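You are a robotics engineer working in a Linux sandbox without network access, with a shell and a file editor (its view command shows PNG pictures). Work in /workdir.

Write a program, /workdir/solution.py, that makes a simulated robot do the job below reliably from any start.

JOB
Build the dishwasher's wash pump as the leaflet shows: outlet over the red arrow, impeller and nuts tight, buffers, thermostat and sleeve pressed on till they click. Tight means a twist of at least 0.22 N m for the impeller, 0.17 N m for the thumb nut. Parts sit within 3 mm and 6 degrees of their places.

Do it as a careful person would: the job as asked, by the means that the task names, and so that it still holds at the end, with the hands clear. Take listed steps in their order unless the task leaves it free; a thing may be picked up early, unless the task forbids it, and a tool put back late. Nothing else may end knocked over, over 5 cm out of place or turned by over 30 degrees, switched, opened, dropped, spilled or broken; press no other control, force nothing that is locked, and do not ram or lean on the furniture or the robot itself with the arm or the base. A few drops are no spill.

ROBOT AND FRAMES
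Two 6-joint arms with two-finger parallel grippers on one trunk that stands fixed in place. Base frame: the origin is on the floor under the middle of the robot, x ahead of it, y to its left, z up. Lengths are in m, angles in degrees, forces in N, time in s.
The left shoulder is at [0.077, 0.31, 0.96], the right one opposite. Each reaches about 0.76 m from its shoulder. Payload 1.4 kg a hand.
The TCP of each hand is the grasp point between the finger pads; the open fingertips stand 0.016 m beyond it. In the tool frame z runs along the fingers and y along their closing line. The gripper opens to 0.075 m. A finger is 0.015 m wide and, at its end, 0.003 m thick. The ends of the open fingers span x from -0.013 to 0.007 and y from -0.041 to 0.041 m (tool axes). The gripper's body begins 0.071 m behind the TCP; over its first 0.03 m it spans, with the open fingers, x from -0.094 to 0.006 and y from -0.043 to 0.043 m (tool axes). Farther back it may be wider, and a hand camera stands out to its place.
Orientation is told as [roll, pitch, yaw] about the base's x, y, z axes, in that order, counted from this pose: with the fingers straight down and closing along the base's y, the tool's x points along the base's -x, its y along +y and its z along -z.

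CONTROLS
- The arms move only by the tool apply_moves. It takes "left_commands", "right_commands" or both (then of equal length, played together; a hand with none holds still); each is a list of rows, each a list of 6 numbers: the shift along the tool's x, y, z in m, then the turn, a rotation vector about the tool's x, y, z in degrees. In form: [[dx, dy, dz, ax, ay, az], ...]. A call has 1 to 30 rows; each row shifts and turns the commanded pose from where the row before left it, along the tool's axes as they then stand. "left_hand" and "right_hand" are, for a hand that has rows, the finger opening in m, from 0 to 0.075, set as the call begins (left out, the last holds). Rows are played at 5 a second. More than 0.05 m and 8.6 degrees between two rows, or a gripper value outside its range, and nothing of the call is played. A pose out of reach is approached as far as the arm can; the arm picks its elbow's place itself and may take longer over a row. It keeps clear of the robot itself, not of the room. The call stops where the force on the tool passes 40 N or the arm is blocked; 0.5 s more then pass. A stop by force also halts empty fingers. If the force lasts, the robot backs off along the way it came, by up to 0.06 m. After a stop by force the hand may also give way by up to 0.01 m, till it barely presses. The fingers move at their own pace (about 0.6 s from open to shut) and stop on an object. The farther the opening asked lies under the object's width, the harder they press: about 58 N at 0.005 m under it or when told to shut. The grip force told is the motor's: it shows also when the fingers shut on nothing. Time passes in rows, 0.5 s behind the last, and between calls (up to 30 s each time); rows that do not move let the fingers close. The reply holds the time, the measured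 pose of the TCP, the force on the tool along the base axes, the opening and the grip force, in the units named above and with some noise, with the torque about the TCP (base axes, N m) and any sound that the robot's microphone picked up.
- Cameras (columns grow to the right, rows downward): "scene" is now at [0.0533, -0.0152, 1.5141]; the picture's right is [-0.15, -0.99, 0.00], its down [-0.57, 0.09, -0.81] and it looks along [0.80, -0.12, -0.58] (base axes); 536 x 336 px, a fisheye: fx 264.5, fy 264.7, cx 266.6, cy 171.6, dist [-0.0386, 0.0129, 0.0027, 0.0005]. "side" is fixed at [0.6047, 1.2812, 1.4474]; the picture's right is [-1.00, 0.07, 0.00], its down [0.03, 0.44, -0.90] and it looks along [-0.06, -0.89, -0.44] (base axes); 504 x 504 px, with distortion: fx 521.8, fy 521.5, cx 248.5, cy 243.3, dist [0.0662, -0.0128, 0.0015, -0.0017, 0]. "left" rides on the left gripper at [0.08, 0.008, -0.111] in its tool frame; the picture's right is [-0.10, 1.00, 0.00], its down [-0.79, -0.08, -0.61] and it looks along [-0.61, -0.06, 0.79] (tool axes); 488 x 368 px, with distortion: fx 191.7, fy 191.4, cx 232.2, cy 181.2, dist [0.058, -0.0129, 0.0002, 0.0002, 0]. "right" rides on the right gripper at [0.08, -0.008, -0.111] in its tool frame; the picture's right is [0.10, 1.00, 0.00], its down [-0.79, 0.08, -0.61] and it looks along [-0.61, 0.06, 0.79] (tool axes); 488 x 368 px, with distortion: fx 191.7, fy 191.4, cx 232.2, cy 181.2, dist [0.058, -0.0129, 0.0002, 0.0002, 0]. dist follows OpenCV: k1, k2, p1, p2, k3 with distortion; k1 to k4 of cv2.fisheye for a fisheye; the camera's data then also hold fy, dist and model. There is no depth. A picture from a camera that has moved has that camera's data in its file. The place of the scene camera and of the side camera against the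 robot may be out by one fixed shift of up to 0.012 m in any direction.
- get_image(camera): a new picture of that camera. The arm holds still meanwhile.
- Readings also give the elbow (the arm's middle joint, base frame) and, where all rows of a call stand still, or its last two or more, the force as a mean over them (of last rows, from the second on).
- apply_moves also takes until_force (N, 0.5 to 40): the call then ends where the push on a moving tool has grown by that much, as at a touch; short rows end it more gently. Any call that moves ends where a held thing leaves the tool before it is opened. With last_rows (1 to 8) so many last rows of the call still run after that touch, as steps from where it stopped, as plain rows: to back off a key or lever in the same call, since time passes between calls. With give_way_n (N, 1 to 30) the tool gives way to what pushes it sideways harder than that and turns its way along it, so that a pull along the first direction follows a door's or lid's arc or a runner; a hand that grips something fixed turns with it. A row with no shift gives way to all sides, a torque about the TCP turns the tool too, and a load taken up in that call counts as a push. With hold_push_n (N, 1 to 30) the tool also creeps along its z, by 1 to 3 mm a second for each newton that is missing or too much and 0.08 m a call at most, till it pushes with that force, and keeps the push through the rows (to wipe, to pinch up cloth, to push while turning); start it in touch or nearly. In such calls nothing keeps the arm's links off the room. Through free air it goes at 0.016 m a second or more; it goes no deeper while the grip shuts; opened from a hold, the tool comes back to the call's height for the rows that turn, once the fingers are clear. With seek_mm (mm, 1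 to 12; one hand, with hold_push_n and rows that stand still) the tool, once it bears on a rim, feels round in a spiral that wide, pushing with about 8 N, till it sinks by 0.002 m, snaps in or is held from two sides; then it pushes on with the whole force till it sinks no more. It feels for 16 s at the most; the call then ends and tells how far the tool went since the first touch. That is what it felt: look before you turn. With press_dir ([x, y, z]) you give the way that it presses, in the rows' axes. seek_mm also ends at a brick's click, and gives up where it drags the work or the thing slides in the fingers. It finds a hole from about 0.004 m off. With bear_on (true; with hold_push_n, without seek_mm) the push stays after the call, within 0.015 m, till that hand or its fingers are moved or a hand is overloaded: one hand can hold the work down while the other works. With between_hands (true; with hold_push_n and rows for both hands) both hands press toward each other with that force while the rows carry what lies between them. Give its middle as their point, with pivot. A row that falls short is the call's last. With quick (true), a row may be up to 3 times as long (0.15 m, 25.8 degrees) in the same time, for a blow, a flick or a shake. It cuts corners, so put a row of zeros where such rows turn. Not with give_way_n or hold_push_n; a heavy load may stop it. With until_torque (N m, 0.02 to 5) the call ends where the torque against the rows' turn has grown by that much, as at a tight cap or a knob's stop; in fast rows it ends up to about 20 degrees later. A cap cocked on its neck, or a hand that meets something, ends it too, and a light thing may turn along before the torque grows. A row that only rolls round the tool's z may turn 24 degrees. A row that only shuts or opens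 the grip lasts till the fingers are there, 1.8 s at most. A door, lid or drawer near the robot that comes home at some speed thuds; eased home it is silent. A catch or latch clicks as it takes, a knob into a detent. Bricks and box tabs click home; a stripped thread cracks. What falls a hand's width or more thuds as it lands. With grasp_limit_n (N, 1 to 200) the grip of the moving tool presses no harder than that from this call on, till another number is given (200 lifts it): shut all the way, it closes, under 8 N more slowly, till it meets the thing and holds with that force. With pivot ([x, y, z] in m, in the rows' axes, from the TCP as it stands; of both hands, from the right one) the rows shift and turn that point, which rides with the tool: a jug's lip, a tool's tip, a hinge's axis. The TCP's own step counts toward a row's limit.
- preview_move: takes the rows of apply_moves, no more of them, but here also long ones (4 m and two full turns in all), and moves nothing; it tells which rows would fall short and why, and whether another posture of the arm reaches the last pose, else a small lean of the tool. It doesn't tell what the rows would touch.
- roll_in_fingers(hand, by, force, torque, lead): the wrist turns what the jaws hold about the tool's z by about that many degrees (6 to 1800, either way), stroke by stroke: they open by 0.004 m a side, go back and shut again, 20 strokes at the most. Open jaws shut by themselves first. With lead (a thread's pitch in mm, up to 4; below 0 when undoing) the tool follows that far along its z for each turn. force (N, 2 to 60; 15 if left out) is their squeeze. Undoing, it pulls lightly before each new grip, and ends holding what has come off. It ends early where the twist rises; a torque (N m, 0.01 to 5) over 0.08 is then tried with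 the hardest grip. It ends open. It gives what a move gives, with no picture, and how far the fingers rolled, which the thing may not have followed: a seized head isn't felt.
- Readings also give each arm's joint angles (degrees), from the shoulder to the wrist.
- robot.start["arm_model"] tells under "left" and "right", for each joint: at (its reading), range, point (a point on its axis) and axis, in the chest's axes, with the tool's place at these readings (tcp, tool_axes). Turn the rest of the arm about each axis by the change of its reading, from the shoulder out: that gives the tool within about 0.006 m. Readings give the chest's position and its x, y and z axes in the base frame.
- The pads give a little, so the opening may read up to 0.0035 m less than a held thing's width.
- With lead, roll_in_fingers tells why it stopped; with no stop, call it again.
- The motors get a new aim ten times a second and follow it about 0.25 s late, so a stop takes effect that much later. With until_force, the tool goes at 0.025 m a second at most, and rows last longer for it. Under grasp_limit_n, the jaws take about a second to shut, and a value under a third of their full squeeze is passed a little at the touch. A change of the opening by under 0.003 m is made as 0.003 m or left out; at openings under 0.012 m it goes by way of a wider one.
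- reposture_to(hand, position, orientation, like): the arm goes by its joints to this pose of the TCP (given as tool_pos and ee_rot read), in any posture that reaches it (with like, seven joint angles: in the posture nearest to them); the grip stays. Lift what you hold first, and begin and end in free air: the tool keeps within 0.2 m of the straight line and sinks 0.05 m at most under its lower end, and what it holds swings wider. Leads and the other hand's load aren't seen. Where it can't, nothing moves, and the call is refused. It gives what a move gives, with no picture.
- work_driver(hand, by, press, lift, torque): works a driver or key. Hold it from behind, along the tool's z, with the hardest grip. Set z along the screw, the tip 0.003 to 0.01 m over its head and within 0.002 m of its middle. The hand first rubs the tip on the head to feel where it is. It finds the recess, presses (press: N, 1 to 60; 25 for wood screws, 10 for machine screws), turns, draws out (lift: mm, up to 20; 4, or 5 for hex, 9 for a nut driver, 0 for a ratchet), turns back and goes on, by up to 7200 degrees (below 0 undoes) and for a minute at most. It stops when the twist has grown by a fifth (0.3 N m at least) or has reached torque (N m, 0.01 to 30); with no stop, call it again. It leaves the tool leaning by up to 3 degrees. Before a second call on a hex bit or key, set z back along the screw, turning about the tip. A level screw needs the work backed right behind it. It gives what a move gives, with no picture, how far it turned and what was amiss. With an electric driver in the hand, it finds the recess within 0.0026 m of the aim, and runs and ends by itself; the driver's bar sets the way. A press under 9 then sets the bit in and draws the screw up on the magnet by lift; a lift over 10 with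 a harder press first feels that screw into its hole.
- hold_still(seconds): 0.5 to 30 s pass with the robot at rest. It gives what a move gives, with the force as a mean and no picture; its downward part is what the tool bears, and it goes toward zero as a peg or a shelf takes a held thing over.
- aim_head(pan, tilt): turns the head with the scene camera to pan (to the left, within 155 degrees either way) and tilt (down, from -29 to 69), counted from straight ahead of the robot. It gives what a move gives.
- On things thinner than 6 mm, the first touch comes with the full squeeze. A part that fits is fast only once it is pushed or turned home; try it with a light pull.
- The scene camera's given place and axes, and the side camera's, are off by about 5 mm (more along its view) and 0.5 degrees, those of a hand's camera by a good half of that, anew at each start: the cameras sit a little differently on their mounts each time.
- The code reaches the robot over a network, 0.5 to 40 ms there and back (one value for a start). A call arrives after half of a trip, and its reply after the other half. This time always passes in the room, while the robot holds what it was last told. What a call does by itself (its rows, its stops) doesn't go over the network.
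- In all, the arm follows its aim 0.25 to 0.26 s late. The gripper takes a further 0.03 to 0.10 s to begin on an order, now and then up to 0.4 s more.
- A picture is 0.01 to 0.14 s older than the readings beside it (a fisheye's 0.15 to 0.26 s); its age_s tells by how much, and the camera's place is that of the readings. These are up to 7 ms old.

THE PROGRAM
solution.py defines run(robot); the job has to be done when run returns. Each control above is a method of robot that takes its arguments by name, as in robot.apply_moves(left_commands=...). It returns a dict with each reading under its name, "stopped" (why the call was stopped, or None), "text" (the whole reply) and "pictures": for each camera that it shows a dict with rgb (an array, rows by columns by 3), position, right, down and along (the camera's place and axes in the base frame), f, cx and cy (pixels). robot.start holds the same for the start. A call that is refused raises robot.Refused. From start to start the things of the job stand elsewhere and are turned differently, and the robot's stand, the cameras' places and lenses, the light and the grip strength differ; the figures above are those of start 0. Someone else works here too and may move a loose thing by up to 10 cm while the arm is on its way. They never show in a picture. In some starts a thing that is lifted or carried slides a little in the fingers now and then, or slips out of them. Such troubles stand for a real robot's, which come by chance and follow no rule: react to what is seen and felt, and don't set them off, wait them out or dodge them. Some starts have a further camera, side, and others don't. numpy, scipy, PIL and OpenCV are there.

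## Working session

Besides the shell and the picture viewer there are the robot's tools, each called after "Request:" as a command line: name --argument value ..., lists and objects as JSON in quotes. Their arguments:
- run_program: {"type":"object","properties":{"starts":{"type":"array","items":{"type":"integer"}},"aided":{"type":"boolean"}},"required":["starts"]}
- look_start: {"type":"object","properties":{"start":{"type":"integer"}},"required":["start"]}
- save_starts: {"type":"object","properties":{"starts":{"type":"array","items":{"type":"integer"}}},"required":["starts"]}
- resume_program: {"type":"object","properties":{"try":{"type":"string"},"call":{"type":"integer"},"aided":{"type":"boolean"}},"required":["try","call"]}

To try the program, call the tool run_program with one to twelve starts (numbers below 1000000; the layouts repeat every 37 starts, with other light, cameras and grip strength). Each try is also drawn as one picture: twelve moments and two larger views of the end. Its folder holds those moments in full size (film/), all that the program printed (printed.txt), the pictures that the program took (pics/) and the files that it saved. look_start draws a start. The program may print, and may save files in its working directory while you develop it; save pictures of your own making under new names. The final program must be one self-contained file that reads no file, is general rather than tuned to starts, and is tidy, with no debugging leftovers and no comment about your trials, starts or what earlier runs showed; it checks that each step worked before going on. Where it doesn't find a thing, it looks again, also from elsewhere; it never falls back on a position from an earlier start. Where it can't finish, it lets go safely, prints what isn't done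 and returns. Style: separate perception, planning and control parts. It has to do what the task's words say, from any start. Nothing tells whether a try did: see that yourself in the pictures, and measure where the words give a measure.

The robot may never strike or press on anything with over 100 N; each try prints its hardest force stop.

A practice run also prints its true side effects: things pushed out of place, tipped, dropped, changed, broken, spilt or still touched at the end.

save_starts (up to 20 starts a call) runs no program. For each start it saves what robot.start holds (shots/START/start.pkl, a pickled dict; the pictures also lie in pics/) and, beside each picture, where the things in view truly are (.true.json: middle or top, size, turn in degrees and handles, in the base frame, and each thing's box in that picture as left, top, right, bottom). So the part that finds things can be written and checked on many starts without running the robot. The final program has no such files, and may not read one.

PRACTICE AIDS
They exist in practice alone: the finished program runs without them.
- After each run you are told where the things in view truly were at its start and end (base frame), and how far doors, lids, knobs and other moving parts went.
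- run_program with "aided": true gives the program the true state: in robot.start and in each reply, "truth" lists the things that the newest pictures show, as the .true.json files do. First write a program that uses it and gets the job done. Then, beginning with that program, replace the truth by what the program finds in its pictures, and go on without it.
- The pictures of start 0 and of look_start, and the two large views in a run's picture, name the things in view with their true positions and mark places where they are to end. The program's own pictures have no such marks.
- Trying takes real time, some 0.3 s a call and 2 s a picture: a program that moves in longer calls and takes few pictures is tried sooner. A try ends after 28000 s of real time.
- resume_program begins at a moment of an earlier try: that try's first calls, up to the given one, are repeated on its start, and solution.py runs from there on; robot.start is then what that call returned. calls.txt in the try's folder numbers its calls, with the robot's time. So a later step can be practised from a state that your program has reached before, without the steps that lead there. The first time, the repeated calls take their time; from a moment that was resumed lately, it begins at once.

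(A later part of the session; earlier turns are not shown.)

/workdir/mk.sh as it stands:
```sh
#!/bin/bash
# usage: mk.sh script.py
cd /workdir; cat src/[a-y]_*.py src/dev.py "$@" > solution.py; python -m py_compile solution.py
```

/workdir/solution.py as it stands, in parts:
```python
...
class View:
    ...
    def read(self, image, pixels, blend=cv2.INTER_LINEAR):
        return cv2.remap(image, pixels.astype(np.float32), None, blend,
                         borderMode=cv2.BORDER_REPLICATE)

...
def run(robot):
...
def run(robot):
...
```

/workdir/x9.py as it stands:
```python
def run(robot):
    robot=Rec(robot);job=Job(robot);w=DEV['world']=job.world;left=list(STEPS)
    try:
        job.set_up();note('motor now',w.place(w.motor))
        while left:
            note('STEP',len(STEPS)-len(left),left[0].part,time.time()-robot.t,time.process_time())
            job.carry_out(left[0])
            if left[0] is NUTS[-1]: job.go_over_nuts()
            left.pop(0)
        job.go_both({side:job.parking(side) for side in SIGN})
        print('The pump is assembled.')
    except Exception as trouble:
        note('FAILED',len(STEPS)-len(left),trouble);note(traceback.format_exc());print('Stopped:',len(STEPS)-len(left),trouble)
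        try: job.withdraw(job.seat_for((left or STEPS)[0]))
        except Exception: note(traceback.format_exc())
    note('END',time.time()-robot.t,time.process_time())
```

```bash
cd /workdir && export OMP_NUM_THREADS=1 OPENBLAS_NUM_THREADS=1 && ls runs/029_start155 | head -20; ls runs/029_start155/pics | head -5; ls runs/029_start155/pics | wc -l; sed -n '1,3p;40,43p' runs/029_start155/calls.txt | cut -c1-500; cat strip.py; df -h /workdir | tail -1; (time python fake2.py x9.py "(420,20)") 2>&1 | tail -8; tail -n 3 tmp/b/start999/notes.txt | cut -c1-200
```

```text
calls.txt
film
film.png
log.pkl
looks.pkl
notes.txt
pics
printed.txt
solution.py
000_left.json
000_left.png
000_right.json
000_right.png
000_scene.json
636
1 0.8 s reposture_to
2 1.6 s reposture_to
3 5.0 s apply_moves
40 57.6 s apply_moves
41 59.0 s apply_moves
42 60.3 s apply_moves
43 61.7 s apply_moves
import glob,re,ast,sys
out=[]
for f in sorted(glob.glob('/workdir/src/[a-y]_*.py')):
    if f.endswith('dev.py'): continue
    out+= [l for l in open(f).read().split('\n')[:-1] if not re.match(r'\s*(if .*: )?note\(',l) and not l.rstrip().endswith('#DEV')]
text='\n'.join(out).rstrip()+'\n'
text=text.replace("except Trouble as trouble:\n                seen = False","except Trouble:\n                seen = False")
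ast.parse(text)
assert not re.search(r'\bnote\(|true_of|fmt\(|DEV',text)
open(sys.argv[1] if len(sys.argv)>1 else '/workdir/solution.py','w').write(text)
print(len(out),'lines; longest',max(map(len,out)))
/dev/vda        252G   23G   59G  28% /
The pump is assembled.
852.8999999999978 271

real	1m27.939s
user	1m27.613s
sys	0m0.120s
 604  844.4 eased [0 0 0]
 608  848.2 RESULT clamp ring merit 0.70 [-0. -0. -0.] [-0. -0.  0.] z 121.00 
 609  852.9 END 87.54 87.67
```

```bash
cd /workdir && ./mk.sh x9.py && python -c "
import numpy as np
s=np.random.default_rng(30).integers(200,100000,10);print(list(map(int,s)),list(map(int,s%37)))"; cat x9.py | head -60
```

```text
[10750, 23732, 75486, 43024, 40085, 9408, 64063, 59341, 24402, 78313] [20, 15, 6, 30, 14, 10, 16, 30, 19, 21]
def run(robot):
    robot=Rec(robot);job=Job(robot);w=DEV['world']=job.world;left=list(STEPS)
    try:
        job.set_up();note('motor now',w.place(w.motor))
        while left:
            note('STEP',len(STEPS)-len(left),left[0].part,time.time()-robot.t,time.process_time())
            job.carry_out(left[0])
            if left[0] is NUTS[-1]: job.go_over_nuts()
            left.pop(0)
        job.go_both({side:job.parking(side) for side in SIGN})
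        print('The pump is assembled.')
    except Exception as trouble:
        note('FAILED',len(STEPS)-len(left),trouble);note(traceback.format_exc());print('Stopped:',len(STEPS)-len(left),trouble)
        try: job.withdraw(job.seat_for((left or STEPS)[0]))
        except Exception: note(traceback.format_exc())
    note('END',time.time()-robot.t,time.process_time())
```

Request:
run_program --starts '[10750,23732,75486,43024,40085,9408,64063,59341,24402,78313]'

```text
start 10750: the program ran to its end; ended at 2148 s after 1729 calls; force stops 0; side effects: wp clamp is still touched; picture: runs/030_start10750/film.png
truly, at the start (base frame, m): wash motor middle [0.574, 0.056, 0.804], turned -92.0 degrees; slinger ring middle [0.445, 0.45, 0.748], turned -90.0 degrees; seal plate middle [0.648, 0.415, 0.751], turned -90.0 degrees; seal seat middle [0.414, 0.524, 0.746], turned 110.0 degrees; spring seal middle [0.445, 0.348, 0.751], turned -90.0 degrees; housing gasket middle [0.658, 0.288, 0.754], turned -90.0 degrees; heater tube middle [0.523, 0.43, 0.758], turned -90.0 degrees; guide ring middle [0.538, 0.325, 0.754], turned -90.0 degrees; pump housing middle [0.648, -0.178, 0.781], turned -90.0 degrees; clamp ring middle [0.588, -0.305, 0.75], turned -90.0 degrees; motor capacitor middle [0.518, -0.132, 0.774], turned -90.0 degrees; impeller middle [0.458, 0.28, 0.752], turned -90.0 degrees; thumb nut middle [0.445, -0.15, 0.751], turned -90.0 degrees; thumb nut middle [0.445, -0.21, 0.751], turned -90.0 degrees; thumb nut middle [0.39, -0.243, 0.747], turned -119.0 degrees; thermostat middle [0.502, -0.197, 0.751], turned 140.0 degrees
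truly, at the end (base frame, m): wash motor middle [0.461, 0.031, 0.804], turned -82.0 degrees; slinger ring middle [0.461, 0.031, 0.797], turned -146.0 degrees; seal plate middle [0.458, 0.021, 0.809], turned 158.0 degrees; seal seat middle [0.461, 0.03, 0.813], turned 67.0 degrees; spring seal middle [0.461, 0.031, 0.826], turned -124.0 degrees; housing gasket middle [0.461, 0.03, 0.809], turned -146.0 degrees; heater tube middle [0.462, 0.03, 0.821], turned -75.0 degrees; guide ring middle [0.461, 0.03, 0.839], turned -136.0 degrees; pump housing middle [0.472, 0.024, 0.848], turned -82.0 degrees; clamp ring middle [0.46, 0.031, 0.873], turned -44.0 degrees; motor capacitor middle [0.49, 0.117, 0.779], turned -78.0 degrees; impeller middle [0.461, 0.031, 0.841], turned -105.0 degrees; thumb nut middle [0.427, 0.075, 0.866], turned -50.0 degrees; thumb nut middle [0.44, -0.021, 0.866], turned -50.0 degrees; thumb nut middle [0.517, 0.038, 0.866], turned 100.0 degrees; thermostat middle [0.427, 0.026, 0.873], turned -120.0 degrees
Stopped: 17 time is up

start 23732: the program ran to its end; ended at 1643 s after 1366 calls; force stops 0; side effects: none; picture: runs/030_start23732/film.png
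truly, at the start (base frame, m): wash motor middle [0.57, -0.08, 0.804], turned -90.0 degrees; slinger ring middle [0.445, 0.3, 0.748], turned -90.0 degrees; seal plate middle [0.648, 0.265, 0.751], turned -90.0 degrees; seal seat middle [0.445, 0.25, 0.75], turned -90.0 degrees; spring seal middle [0.445, 0.198, 0.751], turned -90.0 degrees; housing gasket middle [0.658, 0.138, 0.754], turned -90.0 degrees; heater tube middle [0.523, 0.28, 0.758], turned -90.0 degrees; guide ring middle [0.538, 0.175, 0.754], turned -90.0 degrees; pump housing middle [0.648, -0.328, 0.781], turned -90.0 degrees; clamp ring middle [0.588, -0.455, 0.75], turned -90.0 degrees; motor capacitor middle [0.518, -0.282, 0.774], turned -90.0 degrees; impeller middle [0.458, 0.13, 0.752], turned -90.0 degrees; thumb nut middle [0.445, -0.3, 0.751], turned -90.0 degrees; thumb nut middle [0.474, -0.565, 0.747], turned -146.0 degrees; thumb nut middle [0.39, -0.379, 0.747], turned 99.0 degrees; thermostat middle [0.548, -0.334, 0.751], turned 146.0 degrees
truly, at the end (base frame, m): wash motor middle [0.458, -0.043, 0.804], turned -103.0 degrees; slinger ring middle [0.458, -0.043, 0.797], turned -128.0 degrees; seal plate middle [0.467, -0.046, 0.809], turned -103.0 degrees; seal seat middle [0.458, -0.044, 0.813], turned -133.0 degrees; spring seal middle [0.458, -0.043, 0.826], turned -111.0 degrees; housing gasket middle [0.458, -0.043, 0.809], turned -117.0 degrees; heater tube middle [0.458, -0.045, 0.821], turned -136.0 degrees; guide ring middle [0.458, -0.044, 0.839], turned -123.0 degrees; pump housing middle [0.465, -0.053, 0.848], turned -103.0 degrees; clamp ring middle [0.456, -0.043, 0.869], turned -40.0 degrees; motor capacitor middle [0.515, 0.028, 0.779], turned -54.0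 degrees; impeller middle [0.458, -0.043, 0.841], turned -102.0 degrees; thumb nut middle [0.512, -0.056, 0.866], turned 167.0 degrees; thumb nut middle [0.419, -0.084, 0.866], turned -64.0 degrees; thumb nut middle [0.441, 0.011, 0.866], turned -178.0 degrees; thermostat middle [0.424, -0.035, 0.874], turned -36.0 degrees
The pump is assembled.

start 75486: the program ran to its end; ended at 1512 s after 1241 calls; force stops 0; side effects: none; picture: runs/030_start75486/film.png
truly, at the start (base frame, m): wash motor middle [0.47, -0.08, 0.804], turned -90.0 degrees; slinger ring middle [0.335, 0.383, 0.745], turned -111.0 degrees; seal plate middle [0.548, 0.265, 0.751], turned -90.0 degrees; seal seat middle [0.345, 0.25, 0.75], turned -90.0 degrees; spring seal middle [0.345, 0.198, 0.751], turned -90.0 degrees; housing gasket middle [0.558, 0.138, 0.754], turned -90.0 degrees; heater tube middle [0.423, 0.28, 0.758], turned -90.0 degrees; guide ring middle [0.438, 0.175, 0.754], turned -90.0 degrees; pump housing middle [0.548, -0.328, 0.781], turned -90.0 degrees; clamp ring middle [0.488, -0.455, 0.75], turned -90.0 degrees; motor capacitor middle [0.418, -0.282, 0.774], turned -90.0 degrees; impeller middle [0.358, 0.13, 0.752], turned -90.0 degrees; thumb nut middle [0.345, -0.3, 0.751], turned -90.0 degrees; thumb nut middle [0.395, -0.349, 0.751], turned -11.0 degrees; thumb nut middle [0.345, -0.42, 0.751], turned -90.0 degrees; thermostat middle [0.329, -0.48, 0.751], turned -10.0 degrees
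truly, at the end (base frame, m): wash motor middle [0.401, -0.039, 0.804], turned -90.0 degrees; slinger ring middle [0.4, -0.039, 0.797], turned -180.0 degrees; seal plate middle [0.41, -0.04, 0.809], turned -90.0 degrees; seal seat middle [0.401, -0.04, 0.813], turned -117.0 degrees; spring seal middle [0.401, -0.039, 0.826], turned -119.0 degrees; housing gasket middle [0.4, -0.04, 0.809], turned -118.0 degrees; heater tube middle [0.4, -0.039, 0.821], turned -90.0 degrees; guide ring middle [0.399, -0.04, 0.839], turned -108.0 degrees; pump housing middle [0.411, -0.047, 0.848], turned -90.0 degrees; clamp ring middle [0.401, -0.039, 0.869], turned 0.0 degrees; motor capacitor middle [0.44, 0.043, 0.779], turned -42.0 degrees; impeller middle [0.401, -0.039, 0.841], turned -81.0 degrees; thumb nut middle [0.457, -0.039, 0.866], turned -142.0 degrees; thumb nut middle [0.373, 0.009, 0.866], turned 38.0 degrees; thumb nut middle [0.373, -0.088, 0.866], turned -46.0 degrees; thermostat middle [0.367, -0.039, 0.873], turned 47.0 degrees
The pump is assembled.

start 43024: the program ran to its end; ended at 1397 s after 1183 calls; force stops 0; side effects: none; picture: runs/030_start43024/film.png
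truly, at the start (base frame, m): wash motor middle [0.52, 0.02, 0.804], turned -90.0 degrees; slinger ring middle [0.395, 0.4, 0.748], turned -90.0 degrees; seal plate middle [0.598, 0.365, 0.751], turned -90.0 degrees; seal seat middle [0.409, 0.288, 0.75], turned -176.0 degrees; spring seal middle [0.515, 0.484, 0.747], turned 51.0 degrees; housing gasket middle [0.608, 0.238, 0.754], turned -90.0 degrees; heater tube middle [0.473, 0.38, 0.758], turned -90.0 degrees; guide ring middle [0.488, 0.275, 0.754], turned -90.0 degrees; pump housing middle [0.598, -0.228, 0.781], turned -90.0 degrees; clamp ring middle [0.538, -0.355, 0.75], turned -90.0 degrees; motor capacitor middle [0.468, -0.182, 0.774], turned -90.0 degrees; impeller middle [0.408, 0.23, 0.752], turned -90.0 degrees; thumb nut middle [0.395, -0.2, 0.751], turned -90.0 degrees; thumb nut middle [0.446, -0.229, 0.751], turned -98.0 degrees; thumb nut middle [0.395, -0.32, 0.751], turned -90.0 degrees; thermostat middle [0.341, -0.311, 0.747], turned 53.0 degrees
truly, at the end (base frame, m): wash motor middle [0.417, -0.002, 0.804], turned -92.0 degrees; slinger ring middle [0.417, -0.003, 0.797], turned -156.0 degrees; seal plate middle [0.428, -0.003, 0.809], turned -92.0 degrees; seal seat middle [0.417, -0.002, 0.813], turned 137.0 degrees; spring seal middle [0.417, -0.002, 0.826], turned -12.0 degrees; housing gasket middle [0.418, -0.001, 0.809], turned -164.0 degrees; heater tube middle [0.418, -0.003, 0.821], turned -141.0 degrees; guide ring middle [0.418, -0.003, 0.839], turned -140.0 degrees; pump housing middle [0.427, -0.011, 0.848], turned -93.0 degrees; clamp ring middle [0.417, -0.002, 0.869], turned -40.0 degrees; motor capacitor middle [0.461, 0.078, 0.779], turned -63.0 degrees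; impeller middle [0.417, -0.002, 0.841], turned -112.0 degrees; thumb nut middle [0.473, -0.005, 0.866], turned -121.0 degrees; thumb nut middle [0.387, -0.049, 0.866], turned -51.0 degrees; thumb nut middle [0.391, 0.047, 0.866], turned -13.0 degrees; thermostat middle [0.383, -0.001, 0.873], turned -103.0 degrees
The pump is assembled.

start 40085: the program ran to its end; ended at 1583 s after 1289 calls; force stops 1, the hardest at 42 N; side effects: none; picture: runs/030_start40085/film.png
truly, at the start (base frame, m): wash motor middle [0.474, -0.054, 0.804], turned -91.0 degrees; slinger ring middle [0.345, 0.35, 0.748], turned -90.0 degrees; seal plate middle [0.548, 0.315, 0.751], turned -90.0 degrees; seal seat middle [0.345, 0.3, 0.75], turned -90.0 degrees; spring seal middle [0.345, 0.248, 0.751], turned -90.0 degrees; housing gasket middle [0.558, 0.188, 0.754], turned -90.0 degrees; heater tube middle [0.423, 0.33, 0.758], turned -90.0 degrees; guide ring middle [0.438, 0.225, 0.754], turned -90.0 degrees; pump housing middle [0.548, -0.278, 0.781], turned -90.0 degrees; clamp ring middle [0.488, -0.405, 0.75], turned -90.0 degrees; motor capacitor middle [0.418, -0.232, 0.774], turned -90.0 degrees; impeller middle [0.358, 0.18, 0.752], turned -90.0 degrees; thumb nut middle [0.345, -0.25, 0.751], turned -90.0 degrees; thumb nut middle [0.29, -0.402, 0.747], turned 103.0 degrees; thumb nut middle [0.461, -0.3, 0.751], turned -103.0 degrees; thermostat middle [0.468, -0.257, 0.751], turned -168.0 degrees
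truly, at the end (base frame, m): wash motor middle [0.406, -0.003, 0.804], turned -92.0 degrees; slinger ring middle [0.405, -0.003, 0.797], turned -154.0 degrees; seal plate middle [0.415, -0.004, 0.809], turned -92.0 degrees; seal seat middle [0.406, -0.004, 0.813], turned -131.0 degrees; spring seal middle [0.405, -0.003, 0.826], turned -103.0 degrees; housing gasket middle [0.405, -0.004, 0.809], turned -147.0 degrees; heater tube middle [0.405, -0.004, 0.821], turned -81.0 degrees; guide ring middle [0.405, -0.003, 0.839], turned -126.0 degrees; pump housing middle [0.414, -0.012, 0.848], turned -92.0 degrees; clamp ring middle [0.405, -0.004, 0.869], turned -44.0 degrees; motor capacitor middle [0.449, 0.077, 0.779], turned -63.0 degrees; impeller middle [0.406, -0.003, 0.841], turned -94.0 degrees; thumb nut middle [0.376, -0.051, 0.866], turned -36.0 degrees; thumb nut middle [0.462, -0.005, 0.866], turned -54.0 degrees; thumb nut middle [0.38, 0.046, 0.866], turned -44.0 degrees; thermostat middle [0.371, -0.002, 0.874], turned -108.0 degrees
The pump is assembled.

start 9408: the program ran to its end; ended at 1456 s after 1187 calls; force stops 0; side effects: none; picture: runs/030_start9408/film.png
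truly, at the start (base frame, m): wash motor middle [0.471, -0.036, 0.804], turned -90.0 degrees; slinger ring middle [0.345, 0.35, 0.748], turned -90.0 degrees; seal plate middle [0.548, 0.315, 0.751], turned -90.0 degrees; seal seat middle [0.345, 0.3, 0.75], turned -90.0 degrees; spring seal middle [0.345, 0.248, 0.751], turned -90.0 degrees; housing gasket middle [0.558, 0.188, 0.754], turned -90.0 degrees; heater tube middle [0.423, 0.33, 0.758], turned -90.0 degrees; guide ring middle [0.438, 0.225, 0.754], turned -90.0 degrees; pump housing middle [0.548, -0.278, 0.781], turned -90.0 degrees; clamp ring middle [0.488, -0.405, 0.75], turned -90.0 degrees; motor capacitor middle [0.418, -0.232, 0.774], turned -90.0 degrees; impeller middle [0.358, 0.18, 0.752], turned -90.0 degrees; thumb nut middle [0.345, -0.25, 0.751], turned -90.0 degrees; thumb nut middle [0.48, -0.517, 0.747], turned 164.0 degrees; thumb nut middle [0.338, -0.409, 0.751], turned -79.0 degrees; thermostat middle [0.336, -0.321, 0.751], turned -135.0 degrees
truly, at the end (base frame, m): wash motor middle [0.391, -0.006, 0.804], turned -95.0 degrees; slinger ring middle [0.391, -0.006, 0.797], turned -163.0 degrees; seal plate middle [0.401, -0.007, 0.809], turned -95.0 degrees; seal seat middle [0.391, -0.007, 0.813], turned 173.0 degrees; spring seal middle [0.391, -0.006, 0.826], turned -101.0 degrees; housing gasket middle [0.39, -0.006, 0.809], turned -157.0 degrees; heater tube middle [0.392, -0.007, 0.821], turned -74.0 degrees; guide ring middle [0.392, -0.008, 0.839], turned -123.0 degrees; pump housing middle [0.4, -0.015, 0.848], turned -96.0 degrees; clamp ring middle [0.39, -0.006, 0.869], turned 1.0 degrees; motor capacitor middle [0.438, 0.072, 0.779], turned -64.0 degrees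; impeller middle [0.391, -0.006, 0.841], turned -127.0 degrees; thumb nut middle [0.447, -0.011, 0.866], turned 61.0 degrees; thumb nut middle [0.359, -0.052, 0.866], turned -106.0 degrees; thumb nut middle [0.367, 0.044, 0.866], turned 40.0 degrees; thermostat middle [0.357, -0.003, 0.874], turned -109.0 degrees
The pump is assembled.

start 64063: the program ran to its end; ended at 1572 s after 1271 calls; force stops 0; side effects: none; picture: runs/030_start64063/film.png
truly, at the start (base frame, m): wash motor middle [0.524, 0.003, 0.804], turned -91.0 degrees; slinger ring middle [0.395, 0.4, 0.748], turned -90.0 degrees; seal plate middle [0.598, 0.365, 0.751], turned -90.0 degrees; seal seat middle [0.395, 0.35, 0.75], turned -90.0 degrees; spring seal middle [0.395, 0.298, 0.751], turned -90.0 degrees; housing gasket middle [0.608, 0.238, 0.754], turned -90.0 degrees; heater tube middle [0.473, 0.38, 0.758], turned -90.0 degrees; guide ring middle [0.488, 0.275, 0.754], turned -90.0 degrees; pump housing middle [0.598, -0.228, 0.781], turned -90.0 degrees; clamp ring middle [0.538, -0.355, 0.75], turned -90.0 degrees; motor capacitor middle [0.468, -0.182, 0.774], turned -90.0 degrees; impeller middle [0.408, 0.23, 0.752], turned -90.0 degrees; thumb nut middle [0.395, -0.2, 0.751], turned -90.0 degrees; thumb nut middle [0.461, -0.474, 0.747], turned -6.0 degrees; thumb nut middle [0.374, -0.364, 0.751], turned 178.0 degrees; thermostat middle [0.342, -0.216, 0.747], turned -63.0 degrees
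truly, at the end (base frame, m): wash motor middle [0.415, -0.002, 0.804], turned -104.0 degrees; slinger ring middle [0.415, -0.002, 0.797], turned -177.0 degrees; seal plate middle [0.424, -0.005, 0.809], turned -104.0 degrees; seal seat middle [0.415, -0.002, 0.813], turned -131.0 degrees; spring seal middle [0.415, -0.002, 0.826], turned -139.0 degrees; housing gasket middle [0.415, -0.002, 0.809], turned 165.0 degrees; heater tube middle [0.415, -0.002, 0.821], turned -110.0 degrees; guide ring middle [0.415, -0.002, 0.839], turned -120.0 degrees; pump housing middle [0.422, -0.011, 0.848], turned -104.0 degrees; clamp ring middle [0.414, -0.001, 0.869], turned -54.0 degrees; motor capacitor middle [0.473, 0.069, 0.779], turned -76.0 degrees; impeller middle [0.415, -0.002, 0.841], turned -106.0 degrees; thumb nut middle [0.469, -0.015, 0.866], turned -163.0 degrees; thumb nut middle [0.399, 0.052, 0.866], turned 106.0 degrees; thumb nut middle [0.376, -0.042, 0.866], turned -151.0 degrees; thermostat middle [0.381, 0.007, 0.874], turned -103.0 degrees
The pump is assembled.

start 59341: the program ran to its end; ended at 1697 s after 1409 calls; force stops 0; side effects: none; picture: runs/030_start59341/film.png
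truly, at the start (base frame, m): wash motor middle [0.52, 0.02, 0.804], turned -90.0 degrees; slinger ring middle [0.395, 0.4, 0.748], turned -90.0 degrees; seal plate middle [0.598, 0.365, 0.751], turned -90.0 degrees; seal seat middle [0.409, 0.288, 0.75], turned -176.0 degrees; spring seal middle [0.515, 0.484, 0.747], turned 51.0 degrees; housing gasket middle [0.608, 0.238, 0.754], turned -90.0 degrees; heater tube middle [0.473, 0.38, 0.758], turned -90.0 degrees; guide ring middle [0.488, 0.275, 0.754], turned -90.0 degrees; pump housing middle [0.598, -0.228, 0.781], turned -90.0 degrees; clamp ring middle [0.538, -0.355, 0.75], turned -90.0 degrees; motor capacitor middle [0.468, -0.182, 0.774], turned -90.0 degrees; impeller middle [0.408, 0.23, 0.752], turned -90.0 degrees; thumb nut middle [0.395, -0.2, 0.751], turned -90.0 degrees; thumb nut middle [0.446, -0.229, 0.751], turned -98.0 degrees; thumb nut middle [0.395, -0.32, 0.751], turned -90.0 degrees; thermostat middle [0.341, -0.311, 0.747], turned 53.0 degrees
truly, at the end (base frame, m): wash motor middle [0.413, -0.005, 0.804], turned -96.0 degrees; slinger ring middle [0.414, -0.006, 0.797], turned -167.0 degrees; seal plate middle [0.423, -0.007, 0.809], turned -96.0 degrees; seal seat middle [0.413, -0.006, 0.813], turned 168.0 degrees; spring seal middle [0.413, -0.006, 0.826], turned -17.0 degrees; housing gasket middle [0.412, -0.006, 0.809], turned -157.0 degrees; heater tube middle [0.412, -0.006, 0.821], turned -101.0 degrees; guide ring middle [0.412, -0.006, 0.839], turned -127.0 degrees; pump housing middle [0.422, -0.014, 0.848], turned -96.0 degrees; clamp ring middle [0.414, -0.005, 0.869], turned -10.0 degrees; motor capacitor middle [0.461, 0.072, 0.779], turned -67.0 degrees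; impeller middle [0.413, -0.005, 0.841], turned -101.0 degrees; thumb nut middle [0.381, -0.051, 0.866], turned 0.0 degrees; thumb nut middle [0.469, -0.011, 0.866], turned -5.0 degrees; thumb nut middle [0.391, 0.046, 0.866], turned 13.0 degrees; thermostat middle [0.38, -0.001, 0.874], turned -83.0 degrees
The pump is assembled.

start 24402: the program ran to its end; ended at 1585 s after 1322 calls; force stops 0; side effects: none; picture: runs/030_start24402/film.png
truly, at the start (base frame, m): wash motor middle [0.57, -0.03, 0.804], turned -90.0 degrees; slinger ring middle [0.445, 0.35, 0.748], turned -90.0 degrees; seal plate middle [0.648, 0.315, 0.751], turned -90.0 degrees; seal seat middle [0.445, 0.3, 0.75], turned -90.0 degrees; spring seal middle [0.396, 0.43, 0.747], turned 102.0 degrees; housing gasket middle [0.658, 0.188, 0.754], turned -90.0 degrees; heater tube middle [0.523, 0.33, 0.758], turned -90.0 degrees; guide ring middle [0.538, 0.225, 0.754], turned -90.0 degrees; pump housing middle [0.648, -0.278, 0.781], turned -90.0 degrees; clamp ring middle [0.504, -0.526, 0.746], turned -169.0 degrees; motor capacitor middle [0.518, -0.232, 0.774], turned -90.0 degrees; impeller middle [0.458, 0.18, 0.752], turned -90.0 degrees; thumb nut middle [0.445, -0.25, 0.751], turned -90.0 degrees; thumb nut middle [0.426, -0.303, 0.751], turned 158.0 degrees; thumb nut middle [0.434, -0.349, 0.751], turned 93.0 degrees; thermostat middle [0.518, -0.29, 0.758], turned -90.0 degrees
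truly, at the end (base frame, m): wash motor middle [0.459, 0.001, 0.804], turned -98.0 degrees; slinger ring middle [0.459, 0.001, 0.797], turned 158.0 degrees; seal plate middle [0.469, -0.001, 0.809], turned -98.0 degrees; seal seat middle [0.459, 0.0, 0.813], turned -134.0 degrees; spring seal middle [0.459, 0.001, 0.826], turned 26.0 degrees; housing gasket middle [0.459, 0.0, 0.809], turned -93.0 degrees; heater tube middle [0.459, 0.0, 0.821], turned -164.0 degrees; guide ring middle [0.459, 0.0, 0.839], turned -139.0 degrees; pump housing middle [0.468, -0.008, 0.848], turned -98.0 degrees; clamp ring middle [0.459, 0.002, 0.869], turned -98.0 degrees; motor capacitor middle [0.51, 0.076, 0.779], turned -44.0 degrees; impeller middle [0.459, 0.001, 0.841], turned -82.0 degrees; thumb nut middle [0.425, -0.043, 0.866], turned -49.0 degrees; thumb nut middle [0.515, -0.007, 0.866], turned 178.0 degrees; thumb nut middle [0.438, 0.053, 0.866], turned -159.0 degrees; thermostat middle [0.426, 0.006, 0.873], turned -86.0 degrees
The pump is assembled.

start 78313: the program ran to its end; ended at 402 s after 347 calls; force stops 0; side effects: none; picture: runs/030_start78313/film.png
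truly, at the start (base frame, m): wash motor middle [0.47, -0.03, 0.804], turned -90.0 degrees; slinger ring middle [0.345, 0.35, 0.748], turned -90.0 degrees; seal plate middle [0.548, 0.315, 0.751], turned -90.0 degrees; seal seat middle [0.305, 0.275, 0.751], turned -46.0 degrees; spring seal middle [0.345, 0.248, 0.751], turned -90.0 degrees; housing gasket middle [0.558, 0.188, 0.754], turned -90.0 degrees; heater tube middle [0.423, 0.33, 0.758], turned -90.0 degrees; guide ring middle [0.438, 0.225, 0.754], turned -90.0 degrees; pump housing middle [0.548, -0.278, 0.781], turned -90.0 degrees; clamp ring middle [0.488, -0.405, 0.75], turned -90.0 degrees; motor capacitor middle [0.418, -0.232, 0.774], turned -90.0 degrees; impeller middle [0.358, 0.18, 0.752], turned -90.0 degrees; thumb nut middle [0.345, -0.25, 0.751], turned -90.0 degrees; thumb nut middle [0.319, -0.295, 0.751], turned 140.0 degrees; thumb nut middle [0.29, -0.366, 0.747], turned 165.0 degrees; thermostat middle [0.288, -0.436, 0.747], turned 30.0 degrees
truly, at the end (base frame, m): wash motor middle [0.406, 0.002, 0.804], turned -92.0 degrees; slinger ring middle [0.405, 0.002, 0.797], turned -151.0 degrees; seal plate middle [0.415, 0.001, 0.809], turned -93.0 degrees; seal seat middle [0.286, 0.275, 0.751], turned -45.0 degrees; spring seal middle [0.327, 0.248, 0.751], turned -89.0 degrees; housing gasket middle [0.54, 0.19, 0.754], turned -89.0 degrees; heater tube middle [0.404, 0.331, 0.758], turned -89.0 degrees; guide ring middle [0.42, 0.226, 0.754], turned -89.0 degrees; pump housing middle [0.548, -0.278, 0.781], turned -90.0 degrees; clamp ring middle [0.488, -0.405, 0.75], turned -90.0 degrees; motor capacitor middle [0.449, 0.082, 0.779], turned -63.0 degrees; impeller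 middle [0.34, 0.18, 0.753], turned -89.0 degrees; thumb nut middle [0.345, -0.25, 0.751], turned -90.0 degrees; thumb nut middle [0.319, -0.295, 0.751], turned 140.0 degrees; thumb nut middle [0.29, -0.366, 0.747], turned 165.0 degrees; thermostat middle [0.288, -0.436, 0.747], turned 30.0 degrees
Stopped: 5 the seal seat is stuck fast on the rim of its tray
```

```bash
cd /workdir; grep -a -E 'TROUBLE|STEP|FAILED|END|RESULT' runs/030_start10750/notes.txt | cut -c1-170; for s in 23732 75486 43024 40085 9408 64063 59341 24402 78313; do echo "== $s"; grep -a "TROUBLE" runs/030_start$s/notes.txt | cut -c1-130; tail -n 1 runs/030_start$s/notes.txt | cut -c1-120; done
```

```text
  41   58.9 TROUBLE a move fell short
  92  120.8 STEP 0 buffer 214.02 21.41
 141  166.5 RESULT buffer merit 0.66 [-0.03  0.29  0.5 ] [-0.43  0.49  0.  ] z 8.80 
 141  166.5 STEP 1 buffer 319.46 28.17
 252  279.0 RESULT buffer merit 0.49 [ 0.21 -0.16  0.88] [0.23 1.45 0.  ] z 9.18 
 252  279.0 STEP 2 capacitor 575.94 38.24
 293  328.3 RESULT capacitor merit 0.60 [ 0.23  0.33 -0.27] [-1.34 -0.64  0.  ] z 8.03 
 293  328.3 STEP 3 slinger 654.32 44.43
 342  376.0 RESULT slinger merit 0.81 [-0.41  0.23  0.32] [ 0.21  0.21 -0.  ] z 52.32 
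 342  376.0 STEP 4 seal plate 748.74 50.47
 387  419.4 RESULT seal plate merit 0.74 [ 0.21 -0.38  0.56] [-0.06 -0.37 -0.11] z 62.56 
 387  419.4 STEP 5 seal seat 833.91 56.02
 431  459.0 RESULT seal seat merit 0.65 [-0.71 -1.69  0.93] [ 3.83 -2.08  0.03] z 67.43 
 431  459.0 STEP 6 spring seal 908.41 60.89
 485  508.1 RESULT spring seal merit 0.74 [-0.08  0.25  0.45] [1.57 1.24 0.01] z 78.95 
 485  508.1 STEP 7 impeller 1034.50 67.04
 548  597.8 RESULT impeller merit 0.73 [ 0.11 -0.1   0.64] [ 0.05 -0.25 -0.  ] z 93.14 
 548  597.8 STEP 8 gasket 1271.07 74.94
 586  632.6 RESULT gasket merit 0.75 [-0.07 -0.63  6.09] [-0.75  0.27  0.01] z 73.15 
 611  655.0 RESULT gasket merit 0.76 [-0.63 -1.45  4.06] [ 3.69 -0.4   0.05] z 71.12 
 641  687.0 RESULT gasket merit 0.74 [-0.79 -1.08  2.03] [-1.06 -0.46  0.01] z 69.10 
 641  687.0 STEP 9 heater tube 1451.06 88.30
 685  731.6 RESULT heater tube merit 0.73 [0.41 0.03 0.7 ] [-0.12 -0.15  0.  ] z 67.77 
 685  731.6 STEP 10 guide ring 1557.61 93.94
 733  773.4 RESULT guide ring merit 0.78 [-1.01 -0.8  -0.53] [ 0.21  0.02 -0.  ] z 89.20 
 733  773.4 STEP 11 housing 1663.41 99.74
 779  821.9 RESULT housing merit 0.54 [-0.11 -0.38  1.47] [-0.31 -0.18 -0.41] z 71.97 
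 779  821.9 STEP 12 nut 1812.43 104.60
 929 1069.0 RESULT nut merit 0.58 [-0.84 -0.56  0.85] [ 0.4  -1.62 -0.01] z 118.85 
 929 1069.0 STEP 13 nut 3117.86 113.70
1017 1215.5 RESULT nut merit 0.52 [-0.26 -0.33  1.67] [ 0.95 -1.11  0.01] z 119.67 
1017 1215.5 STEP 14 nut 3893.52 122.80
1120 1373.5 TROUBLE stopped in row 4 (right hand): the held thing left the tool; the commanded pose is now the measured one
1143 1404.6 TROUBLE stopped in row 3 (right hand): the held thing left the tool; the commanded pose is now the measured one
1167 1439.0 TROUBLE the fingers did not close on the nut
1197 1481.4 TROUBLE stopped in row 4 (right hand): the held thing left the tool; the commanded pose is now the measured one
1223 1518.3 TROUBLE stopped in row 4 (right hand): the held thing left the tool; the commanded pose is now the measured one
1267 1577.4 RESULT nut merit 0.49 [0.1  0.05 0.99] [ 1.48 -0.18  0.01] z 118.99 
1285 1602.7 TROUBLE stopped in row 4 (left hand): the held thing left the tool; the commanded pose is now the measured one
1311 1638.4 TROUBLE stopped in row 4 (left hand): the held thing left the tool; the commanded pose is now the measured one
1340 1678.1 TROUBLE stopped in row 3 (left hand): the held thing left the tool; the commanded pose is now the measured one
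1366 1713.0 TROUBLE stopped in row 4 (left hand): the held thing left the tool; the commanded pose is now the measured one
1409 1770.6 RESULT nut merit 0.68 [ 0.02 -0.02  1.  ] [ 1.35  0.67 -0.01] z 119.00 
1436 1804.3 RESULT nut merit 0.76 [-0.    0.16  1.44] [ 1.29  1.07 -0.01] z 119.44 
1462 1841.7 TROUBLE the fingers did not close on the nut
1492 1882.1 RESULT nut merit 0.58 [ 0.06 -0.24  1.2 ] [1.41 0.44 0.  ] z 119.20 
1522 1923.1 RESULT nut merit 0.66 [ 0.12 -0.14  0.96] [ 1.54  0.6  -0.  ] z 118.96 
1522 1923.1 STEP 15 thermostat 6913.36 192.19
1522 1923.1 TROUBLE no hand can bring the thermostat to its place
1585 1998.3 RESULT thermostat merit 0.66 [-0.04  0.18 -1.3 ] [ 1.13  0.08 -0.01] z 122.42 
1615 2031.9 RESULT thermostat merit 0.53 [ 0.06 -0.03 -1.37] [ 1.96  1.92 -0.  ] z 122.35 
1615 2031.9 STEP 16 sleeve 7150.04 209.35
1662 2076.0 RESULT sleeve merit 0.67 [0.15 0.22 1.98] [0.05 0.94 0.01] z 120.53 
1688 2105.8 RESULT sleeve merit 0.77 [0.2  0.02 0.77] [0.33 0.57 0.  ] z 119.31 
1688 2105.8 STEP 17 clamp ring 7323.22 218.21
1728 2146.7 FAILED 17 time is up
    try: job.withdraw(job.seat_for((left or STEPS)[0]))
1729 2147.6 END 7410.03 222.53
== 23732
1366 1643.5 END 5079.11 182.00
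== 75486
 122  146.7 TROUBLE a move fell short
1241 1511.5 END 4571.85 185.51
== 43024
1183 1397.2 END 4323.98 166.97
== 40085
 303  330.8 TROUBLE stopped in row 1 (left hand): the force on the tool passed its limit at 42 N (the readings are from after the 
 776  886.4 TROUBLE stopped in row 4 (right hand): the held thing left the tool; the commanded pose is now the measured one
1289 1583.0 END 5344.93 199.65
== 9408
 709  780.0 TROUBLE the fingers did not close on the nut
1187 1455.7 END 4770.74 168.19
== 64063
 795  926.1 TROUBLE stopped in row 3 (right hand): the held thing left the tool; the commanded pose is now the measured one
 835  974.1 TROUBLE stopped in row 5 (right hand): the held thing left the tool; the commanded pose is now the measured one
1060 1326.4 TROUBLE no hand can bring the thermostat to its place
1271 1571.8 END 4758.73 201.53
== 59341
 866  987.0 TROUBLE stopped in row 3 (right hand): the held thing left the tool; the commanded pose is now the measured one
1409 1696.8 END 6047.45 187.21
== 24402
1058 1274.7 TROUBLE stopped in row 5 (right hand): the held thing left the tool; the commanded pose is now the measured one
1085 1311.8 TROUBLE stopped in row 4 (right hand): the held thing left the tool; the commanded pose is now the measured one
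1322 1584.6 END 5116.20 165.81
== 78313
 319  358.7 TROUBLE the seal seat is stuck fast on the rim of its tray
 342  393.9 TROUBLE the seal seat is stuck fast on the rim of its tray
 347  401.9 END 804.65 59.00
```

```bash
cd /workdir && for d in runs/030_*; do echo "$d first pic $(stat -c %y $d/pics/000_left.png | cut -c12-19) notes $(stat -c %y $d/notes.txt | cut -c12-19) $(tail -n1 $d/notes.txt)"; done; for d in runs/029_*; do echo "$d $(stat -c %y $d/notes.txt | cut -c12-19) $(tail -n1 $d/notes.txt)"; done; for d in runs/02[0-7]_*; do [ -f $d/notes.txt ] && echo "$d $(tail -n1 $d/notes.txt | cut -c1-60)"; done | tail -32
```

```text
runs/030_start10750 first pic 00:00:00 notes 23:02:41 1729 2147.6 END 7410.03 222.53
runs/030_start23732 first pic 00:00:00 notes 22:24:33 1366 1643.5 END 5079.11 182.00
runs/030_start24402 first pic 00:00:00 notes 22:23:38 1322 1584.6 END 5116.20 165.81
runs/030_start40085 first pic 00:00:00 notes 22:28:15 1289 1583.0 END 5344.93 199.65
runs/030_start43024 first pic 00:00:00 notes 22:10:26 1183 1397.2 END 4323.98 166.97
runs/030_start59341 first pic 00:00:00 notes 22:39:57 1409 1696.8 END 6047.45 187.21
runs/030_start64063 first pic 00:00:00 notes 22:19:08 1271 1571.8 END 4758.73 201.53
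runs/030_start75486 first pic 00:00:00 notes 22:14:34 1241 1511.5 END 4571.85 185.51
runs/030_start78313 first pic 00:00:00 notes 21:12:31  347  401.9 END 804.65 59.00
runs/030_start9408 first pic 00:00:00 notes 22:17:53 1187 1455.7 END 4770.74 168.19
runs/029_start148 20:35:31 1473 1865.8 END 5724.69 237.70
runs/029_start149 20:03:12 1083 1436.3 END 3788.11 232.00
runs/029_start152 20:33:20 1311 1612.6 END 5520.46 188.81
runs/029_start153 19:46:49  978 1350.7 END 2851.96 173.14
runs/029_start155 20:25:41 1264 1612.3 END 5184.45 197.19
runs/029_start156 20:37:16 1488 1877.2 END 5838.51 206.93
runs/029_start159 20:22:10 1304 1564.2 END 4851.32 195.01
runs/029_start161 20:34:25 1326 1609.5 END 5658.45 206.24
runs/029_start162 20:27:13 1293 1571.4 END 5165.71 198.02
runs/029_start164 20:38:10 1405 1711.9 END 5937.00 203.07
runs/029_start179 20:33:10 1385 1831.6 END 5634.51 266.41
runs/029_start183 20:35:52 1321 1720.3 END 5687.67 409.33
runs/020_start22   97  120.0 END 219.36 23.25
runs/021_start22   21   35.6 END 62.25 12.93
runs/022_start22   44   64.2 END 153.91 12.89
runs/023_start21   26   44.5 END 76.07 15.08
runs/023_start31   74  113.2 END 152.27 27.43
runs/023_start5   25   48.1 END 71.24 17.64
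runs/024_start100 1059 2587.4 END 6249.04 2056.71
runs/024_start101 1254 1547.3 END 4889.21 178.40
runs/024_start102 1260 1535.7 END 4907.71 186.46
runs/024_start104 1319 1579.4 END 5427.28 178.13
runs/024_start106 1271 1521.2 END 5090.41 181.45
runs/024_start108 1432 1789.9 END 5686.85 221.14
runs/024_start87  561 1066.8 END 1615.57 245.22
runs/024_start91 1675 1954.8 END 5841.98 228.86
runs/024_start92 1409 1827.9 END 5712.62 254.39
runs/024_start93  307  340.2 END 677.64 53.26
runs/024_start98 1582 1961.8 END 6168.35 224.74
runs/024_start99 1248 1479.8 END 5351.97 171.73
runs/025_start0   90  155.0 END 220.95 24.10
runs/025_start21   19   37.1 END 61.42 17.76
runs/025_start5   27   44.7 END 74.13 22.69
runs/026_start21   13   30.9 END 46.15 21.16
runs/026_start22   13   32.5 END 50.56 22.73
runs/026_start5   22   40.7 END 63.92 25.41
runs/027_start21   49   80.5 END 187.96 18.12
runs/027_start5   63   94.6 END 139.30 22.40
```

```bash
cd /workdir && awk '$1>=1095 && $1<=1145' runs/030_start10750/notes.txt | grep -a -v creep | cut -c1-200 | head -60; export OMP_NUM_THREADS=1 OPENBLAS_NUM_THREADS=1; python strip.py tmp/final.py; cat fake2.py | head -20; cat mk.sh
```

```text
1095 1335.1 gripped nut 23.50 49.40
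1096 1337.0 turn 1865.00 h 1.90 tq [-0.07, 0.07, 0.07] lag [ 2.91  1.5  -0.09] w 23.50 50.40 
1097 1339.1 turn 1940.00 h 1.79 tq [0.05, -0.04, 0.04] lag [ 1.43 -1.93  0.29] w 23.50 50.50 
1098 1339.1 look right {nut:0.69}
1100 1343.5 gripped nut 23.20 50.30
1101 1345.4 turn 2015.00 h 1.48 tq [0.09, 0.07, 0.08] lag [2.68 0.48 0.18] w 23.20 50.10 
1102 1347.3 turn 2090.00 h 1.15 tq [0.21, -0.16, 0.06] lag [ 1.03 -1.79 -0.33] w 23.20 49.80 
1104 1351.5 gripped nut 23.50 50.40
1105 1353.4 turn 2165.00 h 0.92 tq [-0.01, 0.09, 0.4] lag [ 1.99  1.73 -2.87] w 23.50 49.60 
1106 1354.7 tighten 2180.00 h 1.15 tq [0.0, -0.03, 0.16] lag [-0.19  0.07 -1.24] w 23.70 50.20 
1107 1356.1 tighten 2195.00 h 1.18 tq [0.18, -0.01, 0.45] lag [-1.11 -0.09 -2.65] w 23.50 49.30 
1108 1357.4 tighten 2210.00 h 0.95 tq [0.01, -0.02, 0.24] lag [-0.7   0.03 -1.16] w 23.70 50.20 
1109 1358.5 tighten 2220.00 h 0.69 tq [-0.02, 0.04, 0.23] lag [-0.6   0.13 -1.14] w 23.70 49.80 
1110 1359.6 tighten 2230.00 h 0.98 tq [-0.07, 0.04, 0.27] lag [-0.66  0.05 -1.64] w 23.70 50.10 
1111 1360.8 tighten 2240.00 h 0.96 tq [0.01, -0.01, 0.26] lag [-0.67 -0.35 -1.51] w 23.70 50.20 
1113 1364.8 gripped nut 23.70 49.50
1114 1366.1 tighten 2255.00 h 1.28 tq [-0.04, 0.05, 0.29] lag [-0.97  1.09 -1.53] w 23.20 50.30 
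1115 1367.5 tighten 2270.00 h 1.42 tq [0.0, 0.29, 0.32] lag [-1.42 -0.94 -1.7 ] w 23.70 50.20 
1116 1368.8 tighten 2285.00 h 1.32 tq [0.07, 0.11, 0.28] lag [-1.11 -2.07 -1.63] w 23.00 49.70 
1117 1370.1 tighten 2300.00 h 1.32 tq [0.03, 0.1, 0.06] lag [-4.83 -5.13 -0.65] w 21.60 50.20 
1118 1371.7 cut stopped in row 4 (right hand): the held thing left the tool; the commanded pose is now the measured one []
1120 1373.5 TROUBLE stopped in row 4 (right hand): the held thing left the tool; the commanded pose is now the measured one
1127 1388.9 look right {nut:0.64}
1129 1390.4 look right {nut:0.60}
1135 1395.7 at grip nut [-0.34 -0.29 -0.17] [-0.36  0.35  0.43] [4.2 1.3 0.7]
1136 1396.8 gripped nut 23.20 49.90
1137 1397.7 steer -2.80 h 0.75 [0.19 0.5 ] [ 0.13 -0.09 -0.  ] [-3.3 -3.9  3. ]
1137 1397.7 down 0.75
1137 1397.7 range -80.00 80.00 lean 22.39
1138 1398.9 tighten 13.33 h 0.74 tq [0.0, -0.02, 0.39] lag [-0.46  0.1  -2.64] w 23.70 50.20 
1139 1400.2 tighten 26.67 h 1.08 tq [0.01, 0.08, 0.03] lag [-2.85 -0.46 -0.35] w 23.50 49.70 
1140 1401.4 tighten 40.00 h 0.83 tq [0.07, 0.04, 0.4] lag [-3.77  0.13 -2.4 ] w 23.20 49.90 
1141 1402.7 cut stopped in row 3 (right hand): the held thing left the tool; the commanded pose is now the measured one []
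1143 1404.6 TROUBLE stopped in row 3 (right hand): the held thing left the tool; the commanded pose is now the measured one
3169 lines; longest 125
# kinematic stand-in: no pictures, no contacts
from lib import *
import lib,pl1
class Fake:
    class Refused(Exception): pass
    def __init__(s):
        s.start=start(0);s.q={h:reported_joints(s.start,h) for h in SIGN};s.cmd={h:forward(h,s.q[h]) for h in SIGN};s.o={h:75 for h in SIGN};s.t=0;s.want=20;s.pics=0
    def reply(s):
        r={'stopped':None,'text':'','clock':s.t}
        for h,g in SIGN.items():
            T=forward(h,s.q[h]);q=s.q[h]/DEG
            r.update({h+'_tool_pos':T[:3,3]/1000,h+'_ee_rot':Rotation.from_matrix(T[:3,:3]@FINGERS_DOWN).as_euler('xyz',degrees=True),h+'_joint angles':[-g*q[0],q[1],0,q[2]+90,q[3]+90,g*q[4]+90,g*q[5]],h+'_grip_width':s.o[h]/1000,h+'_finger_force':0,h+'_ft_force':[0,0,0],h+'_torque':[0,0,.4]})
        return r
    def apply_moves(s,**k):
        n=0
        for h in SIGN:
            for row in k.get(h+'_commands',[]):
                s.cmd[h]=s.cmd[h]@pose(np.array(row[:3])*1000,rotation(np.array(row[3:])*DEG));a=solve_joints(h,s.cmd[h])[0];s.q[h]=np.clip(s.q[h],a-FRICTION,a+FRICTION);n=len(k[h+'_commands'])
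            if h+'_hand' in k: s.o[h]=k[h+'_hand']*1000 or s.want
        s.t+=n*.2+.5;return s.reply()
#!/bin/bash
# usage: mk.sh script.py
cd /workdir; cat src/[a-y]_*.py src/dev.py "$@" > solution.py; python -m py_compile solution.py
```

```bash
cd /workdir && export OMP_NUM_THREADS=1 OPENBLAS_NUM_THREADS=1 && python strip.py && cat > tmp/same.py <<'E'
import pickle,sys,time,numpy as np,importlib.util
spec=importlib.util.spec_from_file_location('s','/workdir/solution.py');S=importlib.util.module_from_spec(spec);spec.loader.exec_module(S)
f=open(f'/workdir/runs/{sys.argv[1]}/log.pkl','rb');t0=time.time();limit=float(sys.argv[2])
class Stop(BaseException): pass
class R:
    class Refused(Exception): pass
    def __init__(s): s.start=pickle.load(f)[2];s.n=0;s.worst=0
    def __getattr__(s,name):
        def call(**k):
            n,kw,r=pickle.load(f);s.n+=1
            if n!=name or set(kw)!=set(k): raise Stop(f'differs at {s.n}: {n} {name}')
            for key in k:
                if not isinstance(k[key],str): s.worst=max(s.worst,np.abs(np.array(k[key],float)-np.array(kw[key],float)).max())
            if time.time()-t0>limit: raise Stop('enough')
            return r
        return call
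r=R()
try: S.run(r)
except Stop as e: print(e)
print('calls',r.n,'largest difference',r.worst)
E
(python tmp/same.py 030_start43024 35 & python - <<'E'
import ast,builtins,symtable
src=open('/workdir/solution.py').read();top=symtable.symtable(src,'s','exec')
defined={s.get_name() for s in top.get_symbols() if s.is_assigned() or s.is_imported() or s.is_namespace()}|set(dir(builtins))
def walk(t):
    for s in t.get_symbols():
        if s.is_global() and s.is_referenced() and s.get_name() not in defined: print('undefined',t.get_name(),s.get_name())
    for c in t.get_children(): walk(c)
walk(top);print('static ok')
E
wait); grep -n "#DEV" src/[a-y]_*.py; grep -n -i -E "open\(|pickle|trial|debug|start [0-9]|truth" solution.py; sed -n 1,34p solution.py; python -c "
import numpy as np
s=np.random.default_rng(30).integers(200,100000,13)[10:];print(list(map(int,s)),list(map(int,s%37)))"
```

```text
3169 lines; longest 125
static ok
enough
calls 152 largest difference 0
src/h_moves.py:116:        before = arm.q #DEV
"""Assembles the dishwasher's wash pump with two arms.

Lengths are in mm and angles in radians, except where a name or a comment says degrees.
Poses are 4 x 4 matrices; a twist is (shift of the origin, turn).

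Parts of the file: geometry, models, perception, planning, control, skills, the job.
"""
import contextlib
import itertools
from collections import namedtuple

import cv2
import numpy as np
from scipy.spatial import ConvexHull, cKDTree
from scipy.spatial.transform import Rotation

# =============================================================================================
# Geometry and kinematics
# =============================================================================================

DEG = np.pi / 180
X, Y, Z = np.eye(3)
SIGN = {'left': 1, 'right': -1}
OTHER = {'left': 'right', 'right': 'left'}
FINGERS_DOWN = np.diag([-1., 1., -1.])
JOINT_AXES = (Z, Y, Y, Y, X, Z)
LINKS = np.array([(20, 0, 0), (0, 0, 264), (245, 0, 60), (0, 0, -74), (0, 0, 0), (-44, 0, -166.3)])
JOINT_LOW = np.array([-130, -85, -60, -176, -86, -116]) * DEG
JOINT_HIGH = np.array([130, 100, 84, -3, 86, 116]) * DEG
JOINT_ENDS = np.array([[-147, -87.4, -87.4, -177.4, -87.4, -117.4],
                       [147, 117.4, 84.4, -2.6, 87.4, 117.4]]) * DEG  # no aim may lie beyond
STIFFNESS = np.array([1.25, 1.25, 1.25, .29, .29, .29]) / DEG  # N m per radian
STRETCH = 507.0  # from the shoulder to the wrist, with the elbow still a little bent

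[19426, 86784, 1246] [1, 19, 25]
```

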